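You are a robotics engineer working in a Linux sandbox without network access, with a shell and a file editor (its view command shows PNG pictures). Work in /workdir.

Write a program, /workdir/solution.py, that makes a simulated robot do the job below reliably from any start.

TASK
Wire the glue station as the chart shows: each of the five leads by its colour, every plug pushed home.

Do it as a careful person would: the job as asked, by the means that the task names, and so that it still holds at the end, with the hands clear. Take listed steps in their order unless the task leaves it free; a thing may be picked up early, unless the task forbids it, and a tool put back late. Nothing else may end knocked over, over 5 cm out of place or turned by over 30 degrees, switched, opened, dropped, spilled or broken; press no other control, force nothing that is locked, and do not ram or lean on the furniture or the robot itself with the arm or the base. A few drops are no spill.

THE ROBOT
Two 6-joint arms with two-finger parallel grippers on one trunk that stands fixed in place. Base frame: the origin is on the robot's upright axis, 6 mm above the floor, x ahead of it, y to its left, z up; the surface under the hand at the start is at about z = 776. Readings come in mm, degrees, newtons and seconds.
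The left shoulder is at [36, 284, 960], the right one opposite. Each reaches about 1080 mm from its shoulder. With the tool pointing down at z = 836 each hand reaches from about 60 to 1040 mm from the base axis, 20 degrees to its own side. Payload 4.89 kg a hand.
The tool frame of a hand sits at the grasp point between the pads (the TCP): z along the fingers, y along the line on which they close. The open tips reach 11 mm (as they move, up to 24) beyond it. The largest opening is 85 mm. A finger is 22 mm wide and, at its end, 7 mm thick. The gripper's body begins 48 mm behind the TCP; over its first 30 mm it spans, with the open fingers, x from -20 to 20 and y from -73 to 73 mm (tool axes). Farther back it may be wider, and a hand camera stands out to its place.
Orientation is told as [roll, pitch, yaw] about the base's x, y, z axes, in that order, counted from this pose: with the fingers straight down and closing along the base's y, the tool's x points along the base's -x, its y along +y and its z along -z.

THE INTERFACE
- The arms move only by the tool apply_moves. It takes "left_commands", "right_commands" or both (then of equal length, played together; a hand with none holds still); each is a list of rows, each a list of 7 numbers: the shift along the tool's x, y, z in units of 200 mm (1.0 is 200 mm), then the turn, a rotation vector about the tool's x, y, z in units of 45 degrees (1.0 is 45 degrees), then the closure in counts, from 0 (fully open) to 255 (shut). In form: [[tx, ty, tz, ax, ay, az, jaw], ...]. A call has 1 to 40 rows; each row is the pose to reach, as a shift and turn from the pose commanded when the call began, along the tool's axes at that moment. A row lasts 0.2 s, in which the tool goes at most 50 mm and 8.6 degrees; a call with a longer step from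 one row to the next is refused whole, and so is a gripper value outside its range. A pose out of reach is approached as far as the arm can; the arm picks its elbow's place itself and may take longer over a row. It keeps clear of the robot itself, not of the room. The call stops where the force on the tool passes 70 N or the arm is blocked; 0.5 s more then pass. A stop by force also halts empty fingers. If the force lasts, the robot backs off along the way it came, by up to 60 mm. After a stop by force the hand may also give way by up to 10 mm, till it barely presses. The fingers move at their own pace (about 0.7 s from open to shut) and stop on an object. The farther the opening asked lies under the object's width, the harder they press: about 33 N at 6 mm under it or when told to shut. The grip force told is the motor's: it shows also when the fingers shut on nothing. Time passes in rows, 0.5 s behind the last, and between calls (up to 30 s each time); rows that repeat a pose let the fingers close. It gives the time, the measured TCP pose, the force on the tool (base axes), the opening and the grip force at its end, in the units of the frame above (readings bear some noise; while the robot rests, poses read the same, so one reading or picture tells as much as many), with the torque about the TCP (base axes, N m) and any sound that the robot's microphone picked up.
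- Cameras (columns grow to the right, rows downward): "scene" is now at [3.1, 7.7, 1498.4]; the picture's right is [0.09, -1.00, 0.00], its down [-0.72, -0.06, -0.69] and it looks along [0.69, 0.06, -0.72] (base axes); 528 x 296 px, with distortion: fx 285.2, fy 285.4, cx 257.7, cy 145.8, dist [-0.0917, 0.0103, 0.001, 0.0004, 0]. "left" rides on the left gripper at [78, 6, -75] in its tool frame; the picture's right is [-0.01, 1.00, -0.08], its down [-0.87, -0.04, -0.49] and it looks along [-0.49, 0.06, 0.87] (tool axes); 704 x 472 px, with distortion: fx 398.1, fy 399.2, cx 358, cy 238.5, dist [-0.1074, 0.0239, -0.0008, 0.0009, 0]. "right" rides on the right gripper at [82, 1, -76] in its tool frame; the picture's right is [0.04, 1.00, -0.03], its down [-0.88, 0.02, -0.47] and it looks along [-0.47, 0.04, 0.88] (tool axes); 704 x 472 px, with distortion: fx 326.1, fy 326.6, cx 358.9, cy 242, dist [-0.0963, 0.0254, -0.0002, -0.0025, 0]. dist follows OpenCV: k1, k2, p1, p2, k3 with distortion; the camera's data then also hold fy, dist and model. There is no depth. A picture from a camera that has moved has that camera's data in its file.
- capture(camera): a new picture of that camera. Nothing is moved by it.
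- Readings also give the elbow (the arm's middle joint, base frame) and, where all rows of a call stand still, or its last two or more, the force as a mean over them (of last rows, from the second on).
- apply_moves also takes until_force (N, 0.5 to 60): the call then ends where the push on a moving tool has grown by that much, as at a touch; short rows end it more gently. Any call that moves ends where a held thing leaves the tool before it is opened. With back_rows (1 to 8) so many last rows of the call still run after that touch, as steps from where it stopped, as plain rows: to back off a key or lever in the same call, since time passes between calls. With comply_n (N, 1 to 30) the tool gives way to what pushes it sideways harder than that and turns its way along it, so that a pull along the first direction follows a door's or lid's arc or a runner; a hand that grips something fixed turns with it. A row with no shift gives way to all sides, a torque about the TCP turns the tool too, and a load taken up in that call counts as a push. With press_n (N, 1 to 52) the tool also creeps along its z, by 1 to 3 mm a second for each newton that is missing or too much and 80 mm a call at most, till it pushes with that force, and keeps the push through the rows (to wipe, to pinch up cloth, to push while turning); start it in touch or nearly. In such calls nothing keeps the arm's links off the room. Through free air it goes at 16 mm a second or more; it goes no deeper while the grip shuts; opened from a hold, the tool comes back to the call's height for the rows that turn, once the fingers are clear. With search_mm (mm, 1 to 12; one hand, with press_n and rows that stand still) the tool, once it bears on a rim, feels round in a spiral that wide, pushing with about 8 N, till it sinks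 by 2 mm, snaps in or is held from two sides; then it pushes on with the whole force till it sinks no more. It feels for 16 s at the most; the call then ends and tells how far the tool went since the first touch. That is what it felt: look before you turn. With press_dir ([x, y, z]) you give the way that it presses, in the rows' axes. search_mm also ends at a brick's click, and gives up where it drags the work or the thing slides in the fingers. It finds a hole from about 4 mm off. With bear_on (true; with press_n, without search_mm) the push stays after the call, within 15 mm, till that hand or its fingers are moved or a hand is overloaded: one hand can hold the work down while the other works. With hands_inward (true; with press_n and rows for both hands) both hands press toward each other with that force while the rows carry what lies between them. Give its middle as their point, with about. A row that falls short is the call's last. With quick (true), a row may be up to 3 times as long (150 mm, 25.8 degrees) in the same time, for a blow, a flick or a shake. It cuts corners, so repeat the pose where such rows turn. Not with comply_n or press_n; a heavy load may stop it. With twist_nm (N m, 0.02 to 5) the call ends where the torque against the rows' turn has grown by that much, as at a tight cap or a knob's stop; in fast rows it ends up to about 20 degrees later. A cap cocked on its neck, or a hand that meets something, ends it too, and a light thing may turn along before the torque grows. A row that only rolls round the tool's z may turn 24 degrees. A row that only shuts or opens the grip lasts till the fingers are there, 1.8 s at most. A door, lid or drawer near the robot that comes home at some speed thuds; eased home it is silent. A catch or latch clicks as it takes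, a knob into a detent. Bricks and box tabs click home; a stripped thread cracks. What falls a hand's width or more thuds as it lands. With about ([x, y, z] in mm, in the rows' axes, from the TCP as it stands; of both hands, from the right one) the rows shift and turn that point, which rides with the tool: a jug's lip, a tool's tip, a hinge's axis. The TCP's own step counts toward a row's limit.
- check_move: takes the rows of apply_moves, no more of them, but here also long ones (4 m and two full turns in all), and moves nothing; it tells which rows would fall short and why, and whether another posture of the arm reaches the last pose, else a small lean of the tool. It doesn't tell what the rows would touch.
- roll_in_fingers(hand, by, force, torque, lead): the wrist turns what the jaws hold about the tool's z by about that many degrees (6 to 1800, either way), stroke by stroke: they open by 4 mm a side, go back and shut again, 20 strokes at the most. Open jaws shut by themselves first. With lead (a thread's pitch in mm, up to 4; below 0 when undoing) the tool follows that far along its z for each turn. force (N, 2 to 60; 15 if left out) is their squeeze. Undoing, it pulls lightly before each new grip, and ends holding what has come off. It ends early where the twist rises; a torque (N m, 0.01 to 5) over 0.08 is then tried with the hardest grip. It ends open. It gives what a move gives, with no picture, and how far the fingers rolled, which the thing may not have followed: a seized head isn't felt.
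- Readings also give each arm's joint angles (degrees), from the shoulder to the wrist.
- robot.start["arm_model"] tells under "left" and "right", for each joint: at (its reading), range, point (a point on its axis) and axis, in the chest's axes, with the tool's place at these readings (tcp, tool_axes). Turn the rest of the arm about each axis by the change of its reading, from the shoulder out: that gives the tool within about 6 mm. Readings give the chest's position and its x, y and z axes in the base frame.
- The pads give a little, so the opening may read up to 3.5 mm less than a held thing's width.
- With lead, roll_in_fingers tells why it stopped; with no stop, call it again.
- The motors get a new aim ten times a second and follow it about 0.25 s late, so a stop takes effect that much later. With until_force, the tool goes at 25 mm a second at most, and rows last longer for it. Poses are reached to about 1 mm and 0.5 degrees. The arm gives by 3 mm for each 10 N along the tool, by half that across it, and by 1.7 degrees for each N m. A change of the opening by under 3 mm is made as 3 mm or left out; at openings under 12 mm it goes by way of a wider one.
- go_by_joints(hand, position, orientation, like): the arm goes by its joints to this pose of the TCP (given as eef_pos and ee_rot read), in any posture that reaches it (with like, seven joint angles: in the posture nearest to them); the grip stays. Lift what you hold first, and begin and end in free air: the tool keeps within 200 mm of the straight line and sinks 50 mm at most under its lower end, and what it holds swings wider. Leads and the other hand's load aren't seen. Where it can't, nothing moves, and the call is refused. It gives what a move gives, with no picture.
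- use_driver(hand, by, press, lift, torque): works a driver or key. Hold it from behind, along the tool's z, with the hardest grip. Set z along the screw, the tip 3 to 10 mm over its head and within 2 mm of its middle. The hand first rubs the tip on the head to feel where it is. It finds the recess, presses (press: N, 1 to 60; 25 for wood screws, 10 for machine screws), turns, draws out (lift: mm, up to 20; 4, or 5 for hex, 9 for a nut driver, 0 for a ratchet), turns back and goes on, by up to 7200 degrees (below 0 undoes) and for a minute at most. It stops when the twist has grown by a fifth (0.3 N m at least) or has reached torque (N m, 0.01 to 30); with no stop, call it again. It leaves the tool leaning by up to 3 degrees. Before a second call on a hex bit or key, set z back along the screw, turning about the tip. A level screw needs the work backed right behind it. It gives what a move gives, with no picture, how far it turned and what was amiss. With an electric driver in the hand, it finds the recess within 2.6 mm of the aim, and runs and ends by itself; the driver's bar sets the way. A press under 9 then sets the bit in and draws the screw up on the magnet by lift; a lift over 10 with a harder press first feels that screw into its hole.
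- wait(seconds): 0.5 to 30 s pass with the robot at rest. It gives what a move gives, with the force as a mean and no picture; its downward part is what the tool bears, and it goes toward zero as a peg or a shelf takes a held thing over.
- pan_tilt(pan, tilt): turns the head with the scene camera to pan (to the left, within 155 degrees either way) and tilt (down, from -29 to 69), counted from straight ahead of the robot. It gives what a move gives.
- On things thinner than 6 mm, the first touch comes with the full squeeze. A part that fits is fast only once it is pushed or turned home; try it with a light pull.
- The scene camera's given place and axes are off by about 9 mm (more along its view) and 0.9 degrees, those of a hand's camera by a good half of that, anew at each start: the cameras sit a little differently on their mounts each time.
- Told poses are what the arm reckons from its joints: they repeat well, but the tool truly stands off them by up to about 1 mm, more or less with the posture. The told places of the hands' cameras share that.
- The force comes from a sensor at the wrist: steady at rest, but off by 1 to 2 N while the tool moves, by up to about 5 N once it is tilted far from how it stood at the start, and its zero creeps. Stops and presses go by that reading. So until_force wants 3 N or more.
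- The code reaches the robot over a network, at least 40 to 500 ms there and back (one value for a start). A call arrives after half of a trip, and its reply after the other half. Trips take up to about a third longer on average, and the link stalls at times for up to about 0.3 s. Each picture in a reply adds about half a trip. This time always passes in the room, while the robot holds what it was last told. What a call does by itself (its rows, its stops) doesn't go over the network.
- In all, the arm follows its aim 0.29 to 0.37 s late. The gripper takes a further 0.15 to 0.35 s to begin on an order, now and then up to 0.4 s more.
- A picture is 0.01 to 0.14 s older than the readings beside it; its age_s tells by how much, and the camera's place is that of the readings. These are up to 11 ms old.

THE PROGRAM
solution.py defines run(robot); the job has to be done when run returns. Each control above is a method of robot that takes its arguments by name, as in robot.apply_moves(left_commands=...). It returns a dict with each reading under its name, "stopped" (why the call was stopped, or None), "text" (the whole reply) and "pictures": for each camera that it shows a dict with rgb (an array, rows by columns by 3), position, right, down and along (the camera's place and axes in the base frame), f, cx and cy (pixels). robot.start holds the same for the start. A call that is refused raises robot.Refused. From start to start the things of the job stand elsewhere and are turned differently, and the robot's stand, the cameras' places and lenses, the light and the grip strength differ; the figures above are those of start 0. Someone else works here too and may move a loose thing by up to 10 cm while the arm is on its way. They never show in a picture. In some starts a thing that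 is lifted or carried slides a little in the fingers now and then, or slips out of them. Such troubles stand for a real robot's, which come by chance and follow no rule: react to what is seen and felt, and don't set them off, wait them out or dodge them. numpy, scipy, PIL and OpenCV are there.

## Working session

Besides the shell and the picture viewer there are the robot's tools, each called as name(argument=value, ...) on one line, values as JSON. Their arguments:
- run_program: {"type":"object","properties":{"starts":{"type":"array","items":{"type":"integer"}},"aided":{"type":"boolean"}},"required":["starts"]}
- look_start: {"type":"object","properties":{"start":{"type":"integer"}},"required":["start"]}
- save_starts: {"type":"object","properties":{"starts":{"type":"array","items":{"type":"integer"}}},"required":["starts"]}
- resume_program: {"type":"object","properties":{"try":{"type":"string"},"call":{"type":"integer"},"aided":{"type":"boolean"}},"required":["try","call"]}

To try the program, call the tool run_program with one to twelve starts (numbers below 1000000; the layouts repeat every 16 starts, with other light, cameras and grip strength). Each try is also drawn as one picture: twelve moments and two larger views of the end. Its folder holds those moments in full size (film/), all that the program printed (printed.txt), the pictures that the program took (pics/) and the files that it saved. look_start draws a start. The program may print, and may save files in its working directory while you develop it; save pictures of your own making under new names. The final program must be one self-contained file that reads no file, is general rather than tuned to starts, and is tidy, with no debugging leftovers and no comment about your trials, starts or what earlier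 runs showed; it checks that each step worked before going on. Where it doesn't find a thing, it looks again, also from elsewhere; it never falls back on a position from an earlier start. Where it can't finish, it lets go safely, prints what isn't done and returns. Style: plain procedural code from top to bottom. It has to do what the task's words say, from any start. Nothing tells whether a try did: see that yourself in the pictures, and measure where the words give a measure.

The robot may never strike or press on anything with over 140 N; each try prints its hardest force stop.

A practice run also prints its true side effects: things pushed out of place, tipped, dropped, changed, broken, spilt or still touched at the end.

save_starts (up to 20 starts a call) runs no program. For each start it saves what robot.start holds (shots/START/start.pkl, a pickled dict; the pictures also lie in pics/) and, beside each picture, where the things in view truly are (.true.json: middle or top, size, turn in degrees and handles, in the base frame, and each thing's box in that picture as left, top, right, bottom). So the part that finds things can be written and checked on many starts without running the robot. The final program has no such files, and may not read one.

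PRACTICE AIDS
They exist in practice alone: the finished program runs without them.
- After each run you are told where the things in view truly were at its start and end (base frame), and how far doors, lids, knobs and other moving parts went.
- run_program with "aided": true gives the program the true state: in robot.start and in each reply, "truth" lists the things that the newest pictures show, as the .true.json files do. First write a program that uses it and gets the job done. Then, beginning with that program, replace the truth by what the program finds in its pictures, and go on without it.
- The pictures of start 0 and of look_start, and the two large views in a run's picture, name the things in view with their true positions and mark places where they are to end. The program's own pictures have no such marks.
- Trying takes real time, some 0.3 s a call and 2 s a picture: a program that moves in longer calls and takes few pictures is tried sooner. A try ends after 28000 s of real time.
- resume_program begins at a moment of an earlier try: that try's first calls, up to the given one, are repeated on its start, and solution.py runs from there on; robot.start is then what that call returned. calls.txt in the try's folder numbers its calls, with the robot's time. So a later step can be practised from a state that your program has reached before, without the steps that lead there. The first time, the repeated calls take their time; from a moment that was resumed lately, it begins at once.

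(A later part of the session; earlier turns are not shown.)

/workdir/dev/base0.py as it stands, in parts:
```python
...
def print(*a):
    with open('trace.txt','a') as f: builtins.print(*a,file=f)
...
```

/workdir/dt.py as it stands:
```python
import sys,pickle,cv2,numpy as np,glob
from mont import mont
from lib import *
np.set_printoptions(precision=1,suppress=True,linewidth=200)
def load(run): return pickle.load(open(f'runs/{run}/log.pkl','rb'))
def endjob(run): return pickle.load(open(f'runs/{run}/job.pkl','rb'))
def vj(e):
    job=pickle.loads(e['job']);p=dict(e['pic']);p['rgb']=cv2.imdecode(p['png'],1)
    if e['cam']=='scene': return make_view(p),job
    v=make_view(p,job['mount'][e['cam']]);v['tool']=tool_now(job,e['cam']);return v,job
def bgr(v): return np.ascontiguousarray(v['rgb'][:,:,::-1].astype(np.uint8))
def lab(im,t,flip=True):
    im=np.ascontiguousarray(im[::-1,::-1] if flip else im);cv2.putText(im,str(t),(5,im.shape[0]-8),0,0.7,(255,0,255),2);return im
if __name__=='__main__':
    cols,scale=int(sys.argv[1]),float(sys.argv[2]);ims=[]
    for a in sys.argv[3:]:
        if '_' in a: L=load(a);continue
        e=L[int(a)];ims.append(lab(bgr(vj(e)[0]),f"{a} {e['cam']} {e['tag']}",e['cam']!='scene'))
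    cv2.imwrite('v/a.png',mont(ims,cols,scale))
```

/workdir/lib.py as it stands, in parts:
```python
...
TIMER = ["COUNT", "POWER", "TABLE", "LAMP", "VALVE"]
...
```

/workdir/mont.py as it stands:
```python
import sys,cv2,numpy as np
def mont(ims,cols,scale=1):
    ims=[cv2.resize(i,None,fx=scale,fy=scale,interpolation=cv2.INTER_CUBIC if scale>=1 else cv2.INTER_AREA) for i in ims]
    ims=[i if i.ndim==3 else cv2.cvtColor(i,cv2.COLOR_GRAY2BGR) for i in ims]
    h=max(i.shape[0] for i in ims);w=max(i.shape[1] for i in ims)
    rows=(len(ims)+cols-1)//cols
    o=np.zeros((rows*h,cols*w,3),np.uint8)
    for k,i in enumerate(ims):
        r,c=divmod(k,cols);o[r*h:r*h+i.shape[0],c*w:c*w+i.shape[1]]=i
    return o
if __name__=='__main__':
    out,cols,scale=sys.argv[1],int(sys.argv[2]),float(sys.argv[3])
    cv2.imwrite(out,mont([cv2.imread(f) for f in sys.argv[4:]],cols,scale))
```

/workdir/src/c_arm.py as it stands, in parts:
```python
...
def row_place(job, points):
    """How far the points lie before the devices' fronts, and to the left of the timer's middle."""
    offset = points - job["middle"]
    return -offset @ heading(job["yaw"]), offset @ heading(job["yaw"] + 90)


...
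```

run_program(starts=[1,2,3,4,5,6,8,9,10,11,14,15], aided=true)

```text
start 1: the program ran to its end; ended at 94 s after 70 calls; force stops 0; side effects: none; picture: runs/008_start1/film.png
truly, at the start (base frame, mm): black lead middle [617.0, 129.0, 700.0]; black plug middle [654.0, -13.0, 704.0], turned -174.0 degrees; black plug middle [670.0, 3.0, 704.0], turned 164.0 degrees; yellow lead middle [795.0, -161.0, 700.0]; yellow plug middle [761.0, -28.0, 704.0], turned -136.0 degrees; yellow plug middle [774.0, -13.0, 704.0], turned 160.0 degrees; red lead middle [619.0, 248.0, 701.0]; red plug middle [714.0, 145.0, 704.0], turned -160.0 degrees; red plug middle [736.0, 138.0, 704.0], turned -52.0 degrees; blue lead middle [628.0, -244.0, 702.0]; blue plug middle [662.0, -121.0, 704.0], turned -21.0 degrees; blue plug middle [705.0, -94.0, 704.0], turned -2.0 degrees; green lead middle [713.0, -345.0, 700.0]; green plug middle [613.0, -272.0, 704.0], turned -5.0 degrees; green plug middle [652.0, -227.0, 704.0], turned -168.0 degrees
truly, at the end (base frame, mm): black lead middle [617.0, 129.0, 700.0]; black plug middle [654.0, -13.0, 704.0], turned -174.0 degrees; black plug middle [670.0, 3.0, 704.0], turned 164.0 degrees; yellow lead middle [795.0, -161.0, 700.0]; yellow plug middle [761.0, -28.0, 704.0], turned -136.0 degrees; yellow plug middle [774.0, -13.0, 704.0], turned 160.0 degrees; red lead middle [619.0, 248.0, 701.0]; red plug middle [714.0, 145.0, 704.0], turned -160.0 degrees; red plug middle [736.0, 138.0, 704.0], turned -52.0 degrees; blue lead middle [628.0, -244.0, 702.0]; blue plug middle [662.0, -121.0, 704.0], turned -21.0 degrees; blue plug middle [705.0, -94.0, 704.0], turned -2.0 degrees; green lead middle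 [713.0, -345.0, 700.0]; green plug middle [613.0, -272.0, 704.0], turned -5.0 degrees; green plug middle [652.0, -227.0, 704.0], turned -168.0 degrees
truly, parts that move: bench cleaner bottle trigger turns from 0 (shut) to 20 (open) degrees: -0 at the start, -0 to -0 on the way, -0 at the end

start 2: the program ran to its end; ended at 85 s after 70 calls; force stops 0; side effects: none; picture: runs/008_start2/film.png
truly, at the start (base frame, mm): black lead middle [579.0, 205.0, 706.0]; black plug middle [547.0, 73.0, 710.0], turned -126.0 degrees; black plug middle [659.0, 67.0, 710.0], turned -154.0 degrees; yellow lead middle [748.0, -393.0, 707.0]; yellow plug middle [727.0, -258.0, 710.0], turned 52.0 degrees; yellow plug middle [761.0, -241.0, 710.0], turned 26.0 degrees; red lead middle [721.0, 14.0, 706.0]; red plug middle [709.0, -141.0, 710.0], turned 15.0 degrees; red plug middle [769.0, -137.0, 710.0], turned -42.0 degrees; blue lead middle [692.0, -299.0, 706.0]; blue plug middle [639.0, -149.0, 710.0], turned -96.0 degrees; blue plug middle [676.0, -140.0, 710.0], turned -66.0 degrees; green lead middle [483.0, -480.0, 706.0]; green plug middle [470.0, -335.0, 710.0], turned -48.0 degrees; green plug middle [553.0, -346.0, 710.0], turned 14.0 degrees
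truly, at the end (base frame, mm): black lead middle [579.0, 205.0, 706.0]; black plug middle [547.0, 73.0, 710.0], turned -126.0 degrees; black plug middle [659.0, 67.0, 710.0], turned -154.0 degrees; yellow lead middle [748.0, -393.0, 707.0]; yellow plug middle [727.0, -258.0, 710.0], turned 52.0 degrees; yellow plug middle [761.0, -241.0, 710.0], turned 26.0 degrees; red lead middle [721.0, 14.0, 706.0]; red plug middle [709.0, -141.0, 710.0], turned 15.0 degrees; red plug middle [769.0, -137.0, 710.0], turned -42.0 degrees; blue lead middle [692.0, -299.0, 706.0]; blue plug middle [639.0, -149.0, 710.0], turned -96.0 degrees; blue plug middle [676.0, -140.0, 710.0], turned -66.0 degrees; green lead middle [483.0, -480.0, 706.0]; green plug middle [470.0, -335.0, 710.0], turned -48.0 degrees; green plug middle [553.0, -346.0, 710.0], turned 14.0 degrees

start 3: the program ran to its end; ended at 90 s after 70 calls; force stops 0; side effects: none; picture: runs/008_start3/film.png
truly, at the start (base frame, mm): black lead middle [637.0, 69.0, 768.0]; black plug middle [633.0, -98.0, 770.0], turned -104.0 degrees; black plug middle [682.0, -38.0, 770.0], turned 67.0 degrees; yellow lead middle [722.0, -419.0, 768.0]; yellow plug middle [697.0, -227.0, 770.0], turned -91.0 degrees; yellow plug middle [778.0, -317.0, 770.0], turned -142.0 degrees; red lead middle [789.0, 189.0, 767.0]; red plug middle [805.0, 7.0, 770.0], turned 16.0 degrees; red plug middle [827.0, 43.0, 770.0], turned -22.0 degrees; blue lead middle [727.0, -288.0, 767.0]; blue plug middle [777.0, -151.0, 770.0], turned -163.0 degrees; blue plug middle [819.0, -147.0, 770.0], turned 6.0 degrees; green lead middle [501.0, -412.0, 750.0]; green plug middle [559.0, -281.0, 770.0], turned -61.0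 degrees; green plug middle [626.0, -299.0, 770.0], turned -53.0 degrees
truly, at the end (base frame, mm): black lead middle [637.0, 69.0, 768.0]; black plug middle [633.0, -98.0, 770.0], turned -104.0 degrees; black plug middle [682.0, -38.0, 770.0], turned 67.0 degrees; yellow lead middle [722.0, -419.0, 768.0]; yellow plug middle [697.0, -227.0, 770.0], turned -91.0 degrees; yellow plug middle [778.0, -317.0, 770.0], turned -142.0 degrees; red lead middle [789.0, 189.0, 767.0]; red plug middle [805.0, 7.0, 770.0], turned 16.0 degrees; red plug middle [827.0, 43.0, 770.0], turned -22.0 degrees; blue lead middle [727.0, -288.0, 767.0]; blue plug middle [777.0, -151.0, 770.0], turned -163.0 degrees; blue plug middle [819.0, -147.0, 770.0], turned 6.0 degrees; green lead middle [501.0, -412.0, 750.0]; green plug middle [559.0, -281.0, 770.0], turned -61.0 degrees; green plug middle [626.0, -299.0, 770.0], turned -53.0 degrees
truly, parts that move: bench cleaner bottle trigger turns from 0 (shut) to 20 (open) degrees: -0 at the start, -0 to -0 on the way, -0 at the end

start 4: the program ran to its end; ended at 110 s after 70 calls; force stops 0; side effects: none; picture: runs/008_start4/film.png
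truly, at the start (base frame, mm): black lead middle [541.0, 352.0, 793.0]; black plug middle [592.0, 186.0, 799.0], turned -124.0 degrees; black plug middle [605.0, 246.0, 799.0], turned 164.0 degrees; yellow lead middle [827.0, -53.0, 795.0]; yellow plug middle [822.0, 83.0, 799.0], turned -146.0 degrees; yellow plug middle [858.0, 106.0, 799.0], turned 41.0 degrees; red lead middle [684.0, 346.0, 795.0]; red plug middle [755.0, 167.0, 799.0], turned 165.0 degrees; red plug middle [794.0, 234.0, 799.0], turned -10.0 degrees; blue lead middle [696.0, -180.0, 796.0]; blue plug middle [688.0, -5.0, 799.0], turned -3.0 degrees; blue plug middle [730.0, -8.0, 799.0], turned 0.0 degrees; green lead middle [643.0, -168.0, 797.0]; green plug middle [540.0, -48.0, 799.0], turned -161.0 degrees; green plug middle [578.0, -17.0, 799.0], turned 43.0 degrees
truly, at the end (base frame, mm): black lead middle [541.0, 352.0, 793.0]; black plug middle [592.0, 186.0, 799.0], turned -124.0 degrees; black plug middle [605.0, 246.0, 799.0], turned 164.0 degrees; yellow lead middle [827.0, -53.0, 795.0]; yellow plug middle [822.0, 83.0, 799.0], turned -146.0 degrees; yellow plug middle [858.0, 106.0, 799.0], turned 41.0 degrees; red lead middle [684.0, 346.0, 795.0]; red plug middle [755.0, 167.0, 799.0], turned 165.0 degrees; red plug middle [794.0, 234.0, 799.0], turned -10.0 degrees; blue lead middle [696.0, -180.0, 796.0]; blue plug middle [688.0, -5.0, 799.0], turned -3.0 degrees; blue plug middle [730.0, -8.0, 799.0], turned 0.0 degrees; green lead middle [643.0, -168.0, 797.0]; green plug middle [540.0, -48.0, 799.0], turned -161.0 degrees; green plug middle [578.0, -17.0, 799.0], turned 43.0 degrees

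start 5: the program ran to its end; ended at 120 s after 70 calls; force stops 0; side effects: none; picture: runs/008_start5/film.png
truly, at the start (base frame, mm): black lead middle [619.0, 149.0, 708.0]; black plug middle [514.0, 76.0, 711.0], turned 179.0 degrees; black plug middle [566.0, -12.0, 711.0], turned 8.0 degrees; yellow lead middle [752.0, -289.0, 706.0]; yellow plug middle [736.0, -120.0, 711.0], turned -133.0 degrees; yellow plug middle [730.0, -205.0, 711.0], turned -115.0 degrees; red lead middle [700.0, 175.0, 707.0]; red plug middle [658.0, 36.0, 711.0], turned -142.0 degrees; red plug middle [779.0, 20.0, 711.0], turned -128.0 degrees; blue lead middle [646.0, -256.0, 707.0]; blue plug middle [590.0, -93.0, 711.0], turned -153.0 degrees; blue plug middle [699.0, -105.0, 711.0], turned 0.0 degrees; green lead middle [566.0, -300.0, 707.0]; green plug middle [519.0, -184.0, 711.0], turned -30.0 degrees; green plug middle [544.0, -146.0, 711.0], turned 43.0 degrees; bench cleaner bottle trigger middle [1014.0, -286.0, 878.0], turned to -0.0 degrees (shut 0.0, open 20.0)
truly, at the end (base frame, mm): black lead middle [619.0, 149.0, 708.0]; black plug middle [514.0, 76.0, 711.0], turned 179.0 degrees; black plug middle [566.0, -12.0, 711.0], turned 8.0 degrees; yellow lead middle [752.0, -289.0, 706.0]; yellow plug middle [736.0, -120.0, 711.0], turned -133.0 degrees; yellow plug middle [730.0, -205.0, 711.0], turned -115.0 degrees; red lead middle [700.0, 175.0, 707.0]; red plug middle [658.0, 36.0, 711.0], turned -142.0 degrees; red plug middle [779.0, 20.0, 711.0], turned -128.0 degrees; blue lead middle [646.0, -256.0, 707.0]; blue plug middle [590.0, -93.0, 711.0], turned -153.0 degrees; blue plug middle [699.0, -105.0, 711.0], turned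 0.0 degrees; green lead middle [566.0, -300.0, 707.0]; green plug middle [519.0, -184.0, 711.0], turned -30.0 degrees; green plug middle [544.0, -146.0, 711.0], turned 43.0 degrees
truly, parts that move: bench cleaner bottle trigger turns from 0 (shut) to 20 (open) degrees: -0 at the start, -0 to -0 on the way, -0 at the end

start 6: the program ran to its end; ended at 96 s after 70 calls; force stops 0; side effects: none; picture: runs/008_start6/film.png
truly, at the start (base frame, mm): black lead middle [513.0, 199.0, 717.0]; black plug middle [526.0, 42.0, 721.0], turned -148.0 degrees; black plug middle [633.0, 103.0, 721.0], turned 0.0 degrees; yellow lead middle [747.0, -138.0, 718.0]; yellow plug middle [754.0, 25.0, 721.0], turned -140.0 degrees; yellow plug middle [756.0, -24.0, 721.0], turned 35.0 degrees; red lead middle [708.0, 231.0, 719.0]; red plug middle [669.0, 65.0, 721.0], turned -121.0 degrees; red plug middle [729.0, 140.0, 721.0], turned 65.0 degrees; blue lead middle [642.0, -123.0, 717.0]; blue plug middle [507.0, -4.0, 721.0], turned -97.0 degrees; blue plug middle [635.0, -10.0, 721.0], turned -104.0 degrees; green lead middle [639.0, -288.0, 720.0]; green plug middle [574.0, -201.0, 721.0], turned -7.0 degrees; green plug middle [538.0, -164.0, 722.0], turned -46.0 degrees
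truly, at the end (base frame, mm): black lead middle [513.0, 199.0, 717.0]; black plug middle [526.0, 42.0, 721.0], turned -148.0 degrees; black plug middle [633.0, 103.0, 721.0], turned 0.0 degrees; yellow lead middle [747.0, -138.0, 718.0]; yellow plug middle [754.0, 25.0, 721.0], turned -140.0 degrees; yellow plug middle [756.0, -24.0, 721.0], turned 35.0 degrees; red lead middle [708.0, 231.0, 719.0]; red plug middle [669.0, 65.0, 721.0], turned -121.0 degrees; red plug middle [729.0, 140.0, 721.0], turned 65.0 degrees; blue lead middle [642.0, -123.0, 717.0]; blue plug middle [507.0, -4.0, 721.0], turned -97.0 degrees; blue plug middle [635.0, -10.0, 721.0], turned -104.0 degrees; green lead middle [639.0, -288.0, 720.0]; green plug middle [574.0, -201.0, 721.0], turned -7.0 degrees; green plug middle [538.0, -164.0, 722.0], turned -46.0 degrees
truly, parts that move: bench cleaner bottle trigger turns from 0 (shut) to 20 (open) degrees: -0 at the start, -0 to -0 on the way, -0 at the end

start 8: the program ran to its end; ended at 95 s after 70 calls; force stops 0; side effects: none; picture: runs/008_start8/film.png
truly, at the start (base frame, mm): black lead middle [595.0, 122.0, 795.0]; black plug middle [574.0, -41.0, 799.0], turned -133.0 degrees; black plug middle [663.0, -34.0, 799.0], turned -127.0 degrees; yellow lead middle [801.0, -308.0, 826.0]; yellow plug middle [725.0, -170.0, 799.0], turned 32.0 degrees; yellow plug middle [763.0, -150.0, 799.0], turned 51.0 degrees; red lead middle [740.0, 143.0, 795.0]; red plug middle [714.0, -39.0, 799.0], turned -140.0 degrees; red plug middle [774.0, -12.0, 799.0], turned 138.0 degrees; blue lead middle [680.0, -276.0, 795.0]; blue plug middle [618.0, -108.0, 799.0], turned -60.0 degrees; blue plug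 middle [659.0, -98.0, 799.0], turned -27.0 degrees; green lead middle [565.0, -292.0, 796.0]; green plug middle [533.0, -139.0, 799.0], turned -49.0 degrees; green plug middle [571.0, -129.0, 799.0], turned 48.0 degrees
truly, at the end (base frame, mm): black lead middle [595.0, 122.0, 795.0]; black plug middle [574.0, -41.0, 799.0], turned -133.0 degrees; black plug middle [663.0, -34.0, 799.0], turned -127.0 degrees; yellow lead middle [801.0, -308.0, 826.0]; yellow plug middle [725.0, -170.0, 799.0], turned 32.0 degrees; yellow plug middle [763.0, -150.0, 799.0], turned 51.0 degrees; red lead middle [740.0, 143.0, 795.0]; red plug middle [714.0, -39.0, 799.0], turned -140.0 degrees; red plug middle [774.0, -12.0, 799.0], turned 138.0 degrees; blue lead middle [680.0, -276.0, 795.0]; blue plug middle [618.0, -108.0, 799.0], turned -60.0 degrees; blue plug middle [659.0, -98.0, 799.0], turned -27.0 degrees; green lead middle [565.0, -292.0, 796.0]; green plug middle [533.0, -139.0, 799.0], turned -49.0 degrees; green plug middle [571.0, -129.0, 799.0], turned 48.0 degrees

start 9: the program ran to its end; ended at 94 s after 70 calls; force stops 0; side effects: none; picture: runs/008_start9/film.png
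truly, at the start (base frame, mm): black lead middle [482.0, 285.0, 760.0]; black plug middle [476.0, 150.0, 764.0], turned -128.0 degrees; black plug middle [543.0, 137.0, 764.0], turned -129.0 degrees; yellow lead middle [751.0, -84.0, 760.0]; yellow plug middle [675.0, 41.0, 764.0], turned -130.0 degrees; yellow plug middle [739.0, 90.0, 764.0], turned 42.0 degrees; red lead middle [756.0, 295.0, 760.0]; red plug middle [666.0, 192.0, 764.0], turned -74.0 degrees; red plug middle [733.0, 124.0, 764.0], turned 122.0 degrees; blue lead middle [656.0, -204.0, 761.0]; blue plug middle [587.0, -48.0, 764.0], turned -153.0 degrees; blue plug middle [628.0, -35.0, 764.0], turned -166.0 degrees; green lead middle [601.0, -204.0, 761.0]; green plug middle [501.0, -70.0, 764.0], turned 106.0 degrees; green plug middle [541.0, -66.0, 764.0], turned 21.0 degrees; wiring chart middle [1005.0, 276.0, 925.0], turned -90.0 degrees
truly, at the end (base frame, mm): black lead middle [482.0, 285.0, 760.0]; black plug middle [476.0, 150.0, 764.0], turned -128.0 degrees; black plug middle [543.0, 137.0, 764.0], turned -129.0 degrees; yellow lead middle [751.0, -84.0, 760.0]; yellow plug middle [675.0, 41.0, 764.0], turned -130.0 degrees; yellow plug middle [739.0, 90.0, 764.0], turned 42.0 degrees; red lead middle [756.0, 295.0, 760.0]; red plug middle [666.0, 192.0, 764.0], turned -74.0 degrees; red plug middle [733.0, 124.0, 764.0], turned 122.0 degrees; blue lead middle [656.0, -204.0, 761.0]; blue plug middle [587.0, -48.0, 764.0], turned -153.0 degrees; blue plug middle [628.0, -35.0, 764.0], turned -166.0 degrees; green lead middle [601.0, -204.0, 761.0]; green plug middle [501.0, -70.0, 764.0], turned 106.0 degrees; green plug middle [541.0, -66.0, 764.0], turned 21.0 degrees

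start 10: the program ran to its end; ended at 111 s after 70 calls; force stops 0; side effects: none; picture: runs/008_start10/film.png
truly, at the start (base frame, mm): black lead middle [669.0, 23.0, 699.0]; black plug middle [615.0, -125.0, 702.0], turned 62.0 degrees; black plug middle [683.0, -106.0, 702.0], turned -161.0 degrees; yellow lead middle [850.0, -238.0, 699.0]; yellow plug middle [763.0, -111.0, 702.0], turned 69.0 degrees; yellow plug middle [870.0, -108.0, 702.0], turned -136.0 degrees; red lead middle [811.0, 97.0, 699.0]; red plug middle [838.0, -64.0, 702.0], turned 61.0 degrees; red plug middle [873.0, -27.0, 702.0], turned -18.0 degrees; blue lead middle [750.0, -305.0, 699.0]; blue plug middle [719.0, -155.0, 702.0], turned -136.0 degrees; blue plug middle [757.0, -152.0, 702.0], turned -26.0 degrees; green lead middle [598.0, -506.0, 699.0]; green plug middle [626.0, -374.0, 702.0], turned -55.0 degrees; green plug middle [675.0, -389.0, 702.0], turned -169.0 degrees
truly, at the end (base frame, mm): black lead middle [669.0, 23.0, 699.0]; black plug middle [615.0, -125.0, 702.0], turned 62.0 degrees; black plug middle [683.0, -106.0, 702.0], turned -161.0 degrees; yellow lead middle [850.0, -238.0, 699.0]; yellow plug middle [763.0, -111.0, 702.0], turned 69.0 degrees; yellow plug middle [870.0, -108.0, 702.0], turned -136.0 degrees; red lead middle [811.0, 97.0, 699.0]; red plug middle [838.0, -64.0, 702.0], turned 61.0 degrees; red plug middle [873.0, -27.0, 702.0], turned -18.0 degrees; blue lead middle [750.0, -305.0, 699.0]; blue plug middle [719.0, -155.0, 702.0], turned -136.0 degrees; blue plug middle [757.0, -152.0, 702.0], turned -26.0 degrees; green lead middle [598.0, -506.0, 699.0]; green plug middle [626.0, -374.0, 702.0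], turned -55.0 degrees; green plug middle [675.0, -389.0, 702.0], turned -169.0 degrees
truly, parts that move: bench cleaner bottle trigger turns from 0 (shut) to 20 (open) degrees: -0 at the start, -0 to -0 on the way, -0 at the end

start 11: the program ran to its end; ended at 104 s after 70 calls; force stops 0; side effects: none; picture: runs/008_start11/film.png
truly, at the start (base frame, mm): black lead middle [519.0, 326.0, 761.0]; black plug middle [567.0, 162.0, 763.0], turned -81.0 degrees; black plug middle [576.0, 251.0, 763.0], turned 141.0 degrees; yellow lead middle [752.0, -90.0, 761.0]; yellow plug middle [704.0, 33.0, 763.0], turned 173.0 degrees; yellow plug middle [762.0, 91.0, 763.0], turned -168.0 degrees; red lead middle [631.0, 427.0, 759.0]; red plug middle [638.0, 249.0, 763.0], turned -93.0 degrees; red plug middle [711.0, 280.0, 763.0], turned -127.0 degrees; blue lead middle [665.0, -86.0, 760.0]; blue plug middle [601.0, 72.0, 763.0], turned -23.0 degrees; blue plug middle [669.0, 88.0, 763.0], turned -7.0 degrees; green lead middle [618.0, -167.0, 759.0]; green plug middle [504.0, -54.0, 763.0], turned 49.0 degrees; green plug middle [537.0, -30.0, 763.0], turned -145.0 degrees
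truly, at the end (base frame, mm): black lead middle [519.0, 326.0, 761.0]; black plug middle [567.0, 162.0, 763.0], turned -81.0 degrees; black plug middle [576.0, 251.0, 763.0], turned 141.0 degrees; yellow lead middle [752.0, -90.0, 761.0]; yellow plug middle [704.0, 33.0, 763.0], turned 173.0 degrees; yellow plug middle [762.0, 91.0, 763.0], turned -168.0 degrees; red lead middle [631.0, 427.0, 759.0]; red plug middle [638.0, 249.0, 763.0], turned -93.0 degrees; red plug middle [711.0, 280.0, 763.0], turned -127.0 degrees; blue lead middle [665.0, -86.0, 760.0]; blue plug middle [601.0, 72.0, 763.0], turned -23.0 degrees; blue plug middle [669.0, 88.0, 763.0], turned -7.0 degrees; green lead middle [618.0, -167.0, 759.0]; green plug middle [504.0, -54.0, 763.0], turned 49.0 degrees; green plug middle [537.0, -30.0, 763.0], turned -145.0 degrees
truly, parts that move: bench cleaner bottle trigger turns from 0 (shut) to 20 (open) degrees: -0 at the start, -0 to -0 on the way, -0 at the end

start 14: the program ran to its end; ended at 119 s after 70 calls; force stops 0; side effects: none; picture: runs/008_start14/film.png
truly, at the start (base frame, mm): black lead middle [550.0, 154.0, 773.0]; black plug middle [539.0, -15.0, 777.0], turned 13.0 degrees; black plug middle [614.0, 18.0, 777.0], turned -26.0 degrees; yellow lead middle [727.0, -307.0, 774.0]; yellow plug middle [699.0, -158.0, 777.0], turned -134.0 degrees; yellow plug middle [779.0, -144.0, 777.0], turned 167.0 degrees; red lead middle [654.0, 327.0, 773.0]; red plug middle [735.0, 148.0, 777.0], turned 102.0 degrees; red plug middle [753.0, 232.0, 777.0], turned 0.0 degrees; blue lead middle [687.0, -145.0, 774.0]; blue plug middle [666.0, 16.0, 777.0], turned -29.0 degrees; blue plug middle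 [768.0, -1.0, 777.0], turned -53.0 degrees; green lead middle [656.0, -285.0, 776.0]; green plug middle [594.0, -119.0, 777.0], turned 26.0 degrees; green plug middle [621.0, -154.0, 777.0], turned -55.0 degrees
truly, at the end (base frame, mm): black lead middle [550.0, 154.0, 773.0]; black plug middle [539.0, -15.0, 777.0], turned 13.0 degrees; black plug middle [614.0, 18.0, 777.0], turned -26.0 degrees; yellow lead middle [727.0, -307.0, 774.0]; yellow plug middle [699.0, -158.0, 777.0], turned -134.0 degrees; yellow plug middle [779.0, -144.0, 777.0], turned 167.0 degrees; red lead middle [654.0, 327.0, 773.0]; red plug middle [735.0, 148.0, 777.0], turned 102.0 degrees; red plug middle [753.0, 232.0, 777.0], turned 0.0 degrees; blue lead middle [687.0, -145.0, 774.0]; blue plug middle [666.0, 16.0, 777.0], turned -29.0 degrees; blue plug middle [768.0, -1.0, 777.0], turned -53.0 degrees; green lead middle [656.0, -285.0, 776.0]; green plug middle [594.0, -119.0, 777.0], turned 26.0 degrees; green plug middle [621.0, -154.0, 777.0], turned -55.0 degrees

start 15: the program ran to its end; ended at 86 s after 70 calls; force stops 0; side effects: none; picture: runs/008_start15/film.png
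truly, at the start (base frame, mm): black lead middle [533.0, 189.0, 787.0]; black plug middle [634.0, 37.0, 791.0], turned -173.0 degrees; black plug middle [647.0, 101.0, 791.0], turned -5.0 degrees; yellow lead middle [673.0, -297.0, 787.0]; yellow plug middle [713.0, -148.0, 791.0], turned -154.0 degrees; yellow plug middle [759.0, -158.0, 791.0], turned 120.0 degrees; red lead middle [705.0, 218.0, 787.0]; red plug middle [714.0, 88.0, 791.0], turned -151.0 degrees; red plug middle [799.0, 54.0, 791.0], turned -31.0 degrees; blue lead middle [501.0, -304.0, 788.0]; blue plug middle [588.0, -147.0, 791.0], turned -29.0 degrees; blue plug middle [619.0, -177.0, 791.0], turned -51.0 degrees; green lead middle [406.0, -409.0, 774.0]; green plug middle [473.0, -260.0, 791.0], turned -42.0 degrees; green plug middle [509.0, -285.0, 791.0], turned -32.0 degrees
truly, at the end (base frame, mm): black lead middle [533.0, 189.0, 787.0]; black plug middle [634.0, 37.0, 791.0], turned -173.0 degrees; black plug middle [647.0, 101.0, 791.0], turned -5.0 degrees; yellow lead middle [673.0, -297.0, 787.0]; yellow plug middle [713.0, -148.0, 791.0], turned -154.0 degrees; yellow plug middle [759.0, -158.0, 791.0], turned 120.0 degrees; red lead middle [705.0, 218.0, 787.0]; red plug middle [714.0, 88.0, 791.0], turned -151.0 degrees; red plug middle [799.0, 54.0, 791.0], turned -31.0 degrees; blue lead middle [501.0, -304.0, 788.0]; blue plug middle [588.0, -147.0, 791.0], turned -29.0 degrees; blue plug middle [619.0, -177.0, 791.0], turned -51.0 degrees; green lead middle [406.0, -409.0, 774.0]; green plug middle [473.0, -260.0, 791.0], turned -42.0 degrees; green plug middle [509.0, -285.0, 791.0], turned -32.0 degrees
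truly, parts that move: bench cleaner bottle trigger turns from 0 (shut) to 20 (open) degrees: -0 at the start, -0 to -0 on the way, -0 at the end
```

```bash
cd /workdir; python - <<'E'
from dt import *
import os
for s in [1, 2, 3, 4, 5, 6, 8, 9, 10, 11, 14, 15]:
    r=f'008_start{s}';j=endjob(r);L=load(r)
    T={tuple(t['centre']):t for e in L for t in e['truth'] or [] if 'plug' in t['name']}
    a,b=j['sockets']['left'],j['sockets']['right']
    print(s,len(L),open(f'runs/{r}/trace.txt').read().count('False'),j['middle'],round(j['yaw'],1),'h',round(j['middle'][2]-np.median([k[2] for k in T]),1),'dLR',np.mean([a[n]-b[n] for n in TIMER],0),'mount',j['mount']['left'][:3],j['mount']['right'][:3])
    P=np.array([a[n] for n in ['power supply','toy counter','COUNT','glue valve','turntable','curing lamp'] if n in a])
    print('    ',row_place(j,P)[1].round(),row_place(j,P)[0],P[:,2]-j['middle'][2],'near',np.sort(row_place(j,np.array(list(T)))[0])[[0,1,2,-1]].round())
E
```

```text
1 34 0 [842.7  11.3 737.1] 3.3 h 33.1 dLR [-0.5 -0.5 -0.2] mount [-0.1 -3.6 -6.9] [-0.2  0.8 12.5]
     [ 343.  202.   86. -193. -301. -409.] [ 0.4  0.5  0.4  0.1  0.1 -0.1] [-0.2 -0.1 -0.2  0.3  0.5  0.4] near [ 70.  84.  99. 246.]
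2 34 0 [ 789.7 -165.6  742.6] -6.0 h 32.6 dLR [-0.   0.   0.2] mount [-4.9  5.8 -4.7] [ 0.6  5.1 -3.3]
     [ 349.  205.   84. -196. -306. -416.] [-0.5 -0.1 -0.  -0.  -0.1 -0. ] [ 0.2  0.3  0.2 -0.1 -0.2 -0.2] near [ 21.  24.  53. 300.]
3 34 0 [ 880.8 -142.1  802.9] -3.5 h 32.9 dLR [-0.   0.6 -0.5] mount [2.8 3.1 5. ] [-1.1 -5.8 -3.3]
     [ 380.  224.   85. -213. -332. -452.] [ 0.2  0.2  0.  -0.2 -0.2  0.2] [-0.4 -0.3 -0.4 -0.3 -0.3 -0. ] near [ 61.  65.  85. 313.]
4 34 0 [883.8  91.8 833.7] -0.3 h 34.7 dLR [-0.8 -0.3 -0.1] mount [ 2.5 -3.   5.8] [ 1.3 -0.7 12.1]
     [ 389.  229.   91. -219. -342. -464.] [-0.2  0.2  0.4 -0.2 -0.1  0.1] [-0.6 -0.3 -0.3 -0.2 -0.   0.1] near [ 26.  62.  90. 343.]
5 34 0 [796.7  31.  745.7] 4.5 h 34.7 dLR [-0.8  0.2  0.1] mount [-0.2  0.2 -2.1] [-3.7  0.1 -2.7]
     [ 352.  208.   92. -198. -309. -420.] [ 0.6  0.6  0.7 -0.  -0.1 -0.1] [-0.1 -0.1 -0.   0.1  0.1  0.1] near [ 18.  72.  85. 294.]
6 34 0 [793.4  28.8 756.5] 6.4 h 35.5 dLR [ 0.5 -0.2 -0.9] mount [-0.4  1.  -3.9] [ 7.  -1.8  6.4]
     [ 350.  206.   90. -197. -307. -417.] [-0.6 -0.5 -0.4 -0.2 -0.1  0.1] [-0.5 -0.7 -0.8 -0.3 -0.3 -0.2] near [ 40.  43.  52. 288.]
8 34 0 [818.6 -27.7 835.8] 3.1 h 36.8 dLR [-0.2  0.  -0.6] mount [ 0.3  4.5 15.4] [4.3 2.3 9.5]
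     [ 391.  230.   94. -220. -343. -466.] [ 0.3  0.2  0.1 -0.  -0.1 -0.2] [-0.7 -0.7 -0.6  0.1  0.  -0.1] near [ 44.  62. 101. 291.]
9 34 0 [790.3  86.7 799.8] 2.1 h 35.8 dLR [ 0.5  0.1 -0.4] mount [ 1.   2.6 -3.3] [-0.5  4.5  4.4]
     [ 376.  222.   92. -211. -330. -448.] [-0.2 -0.3 -0.5 -0.1 -0.   0.1] [-0.2 -0.3 -0.4 -0.3 -0.3 -0.2] near [ 51.  56. 117. 312.]
10 34 0 [ 905.1 -131.3  734. ] -2.6 h 32.0 dLR [-0.   0.7  0.5] mount [ 0.3 -4.4 -6.6] [ -6.5  -2.  -13.5]
     [ 344.  203.   83. -193. -301. -409.] [ 0.2  0.2  0.   0.1 -0.  -0. ] [ 0.3  0.3  0.4  0.  -0.1 -0.1] near [ 36.  37.  70. 290.]
11 34 0 [777.9 169.6 795.4] 5.5 h 32.4 dLR [-0.1 -0.  -1. ] mount [-1.3  4.2  3.9] [ 1.6 -2.   5.7]
     [ 374.  220.   84. -210. -328. -446.] [ 0.2  0.3  0.1 -0.  -0.1  0. ] [-0.7 -0.7 -1.  -0.2 -0.3 -0.3] near [ 23.  56.  87. 294.]
14 34 0 [839.1 -15.  810.1] 4.0 h 33.1 dLR [-0.8 -0.2 -1. ] mount [-6.7 -1.2  0.7] [2.5 0.1 4.9]
     [ 383.  226.   86. -216. -336. -457.] [ 0.9  0.8  0.8 -0.  -0.1  0. ] [-0.7 -0.8 -0.9 -0.  -0.1  0.2] near [ 69.  69.  70. 299.]
15 34 0 [795.8 -85.6 825.7] -3.7 h 34.7 dLR [ 0.4 -0.1 -1.8] mount [1.4 2.4 6.6] [2.5 1.1 0.6]
     [ 390.  230.   88. -219. -342. -465.] [-0.2 -0.3 -0.5 -0.1 -0.2  0.1] [-1.6 -1.7 -2.  -0.1 -0.1  0.1] near [  6.  32.  78. 311.]
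```

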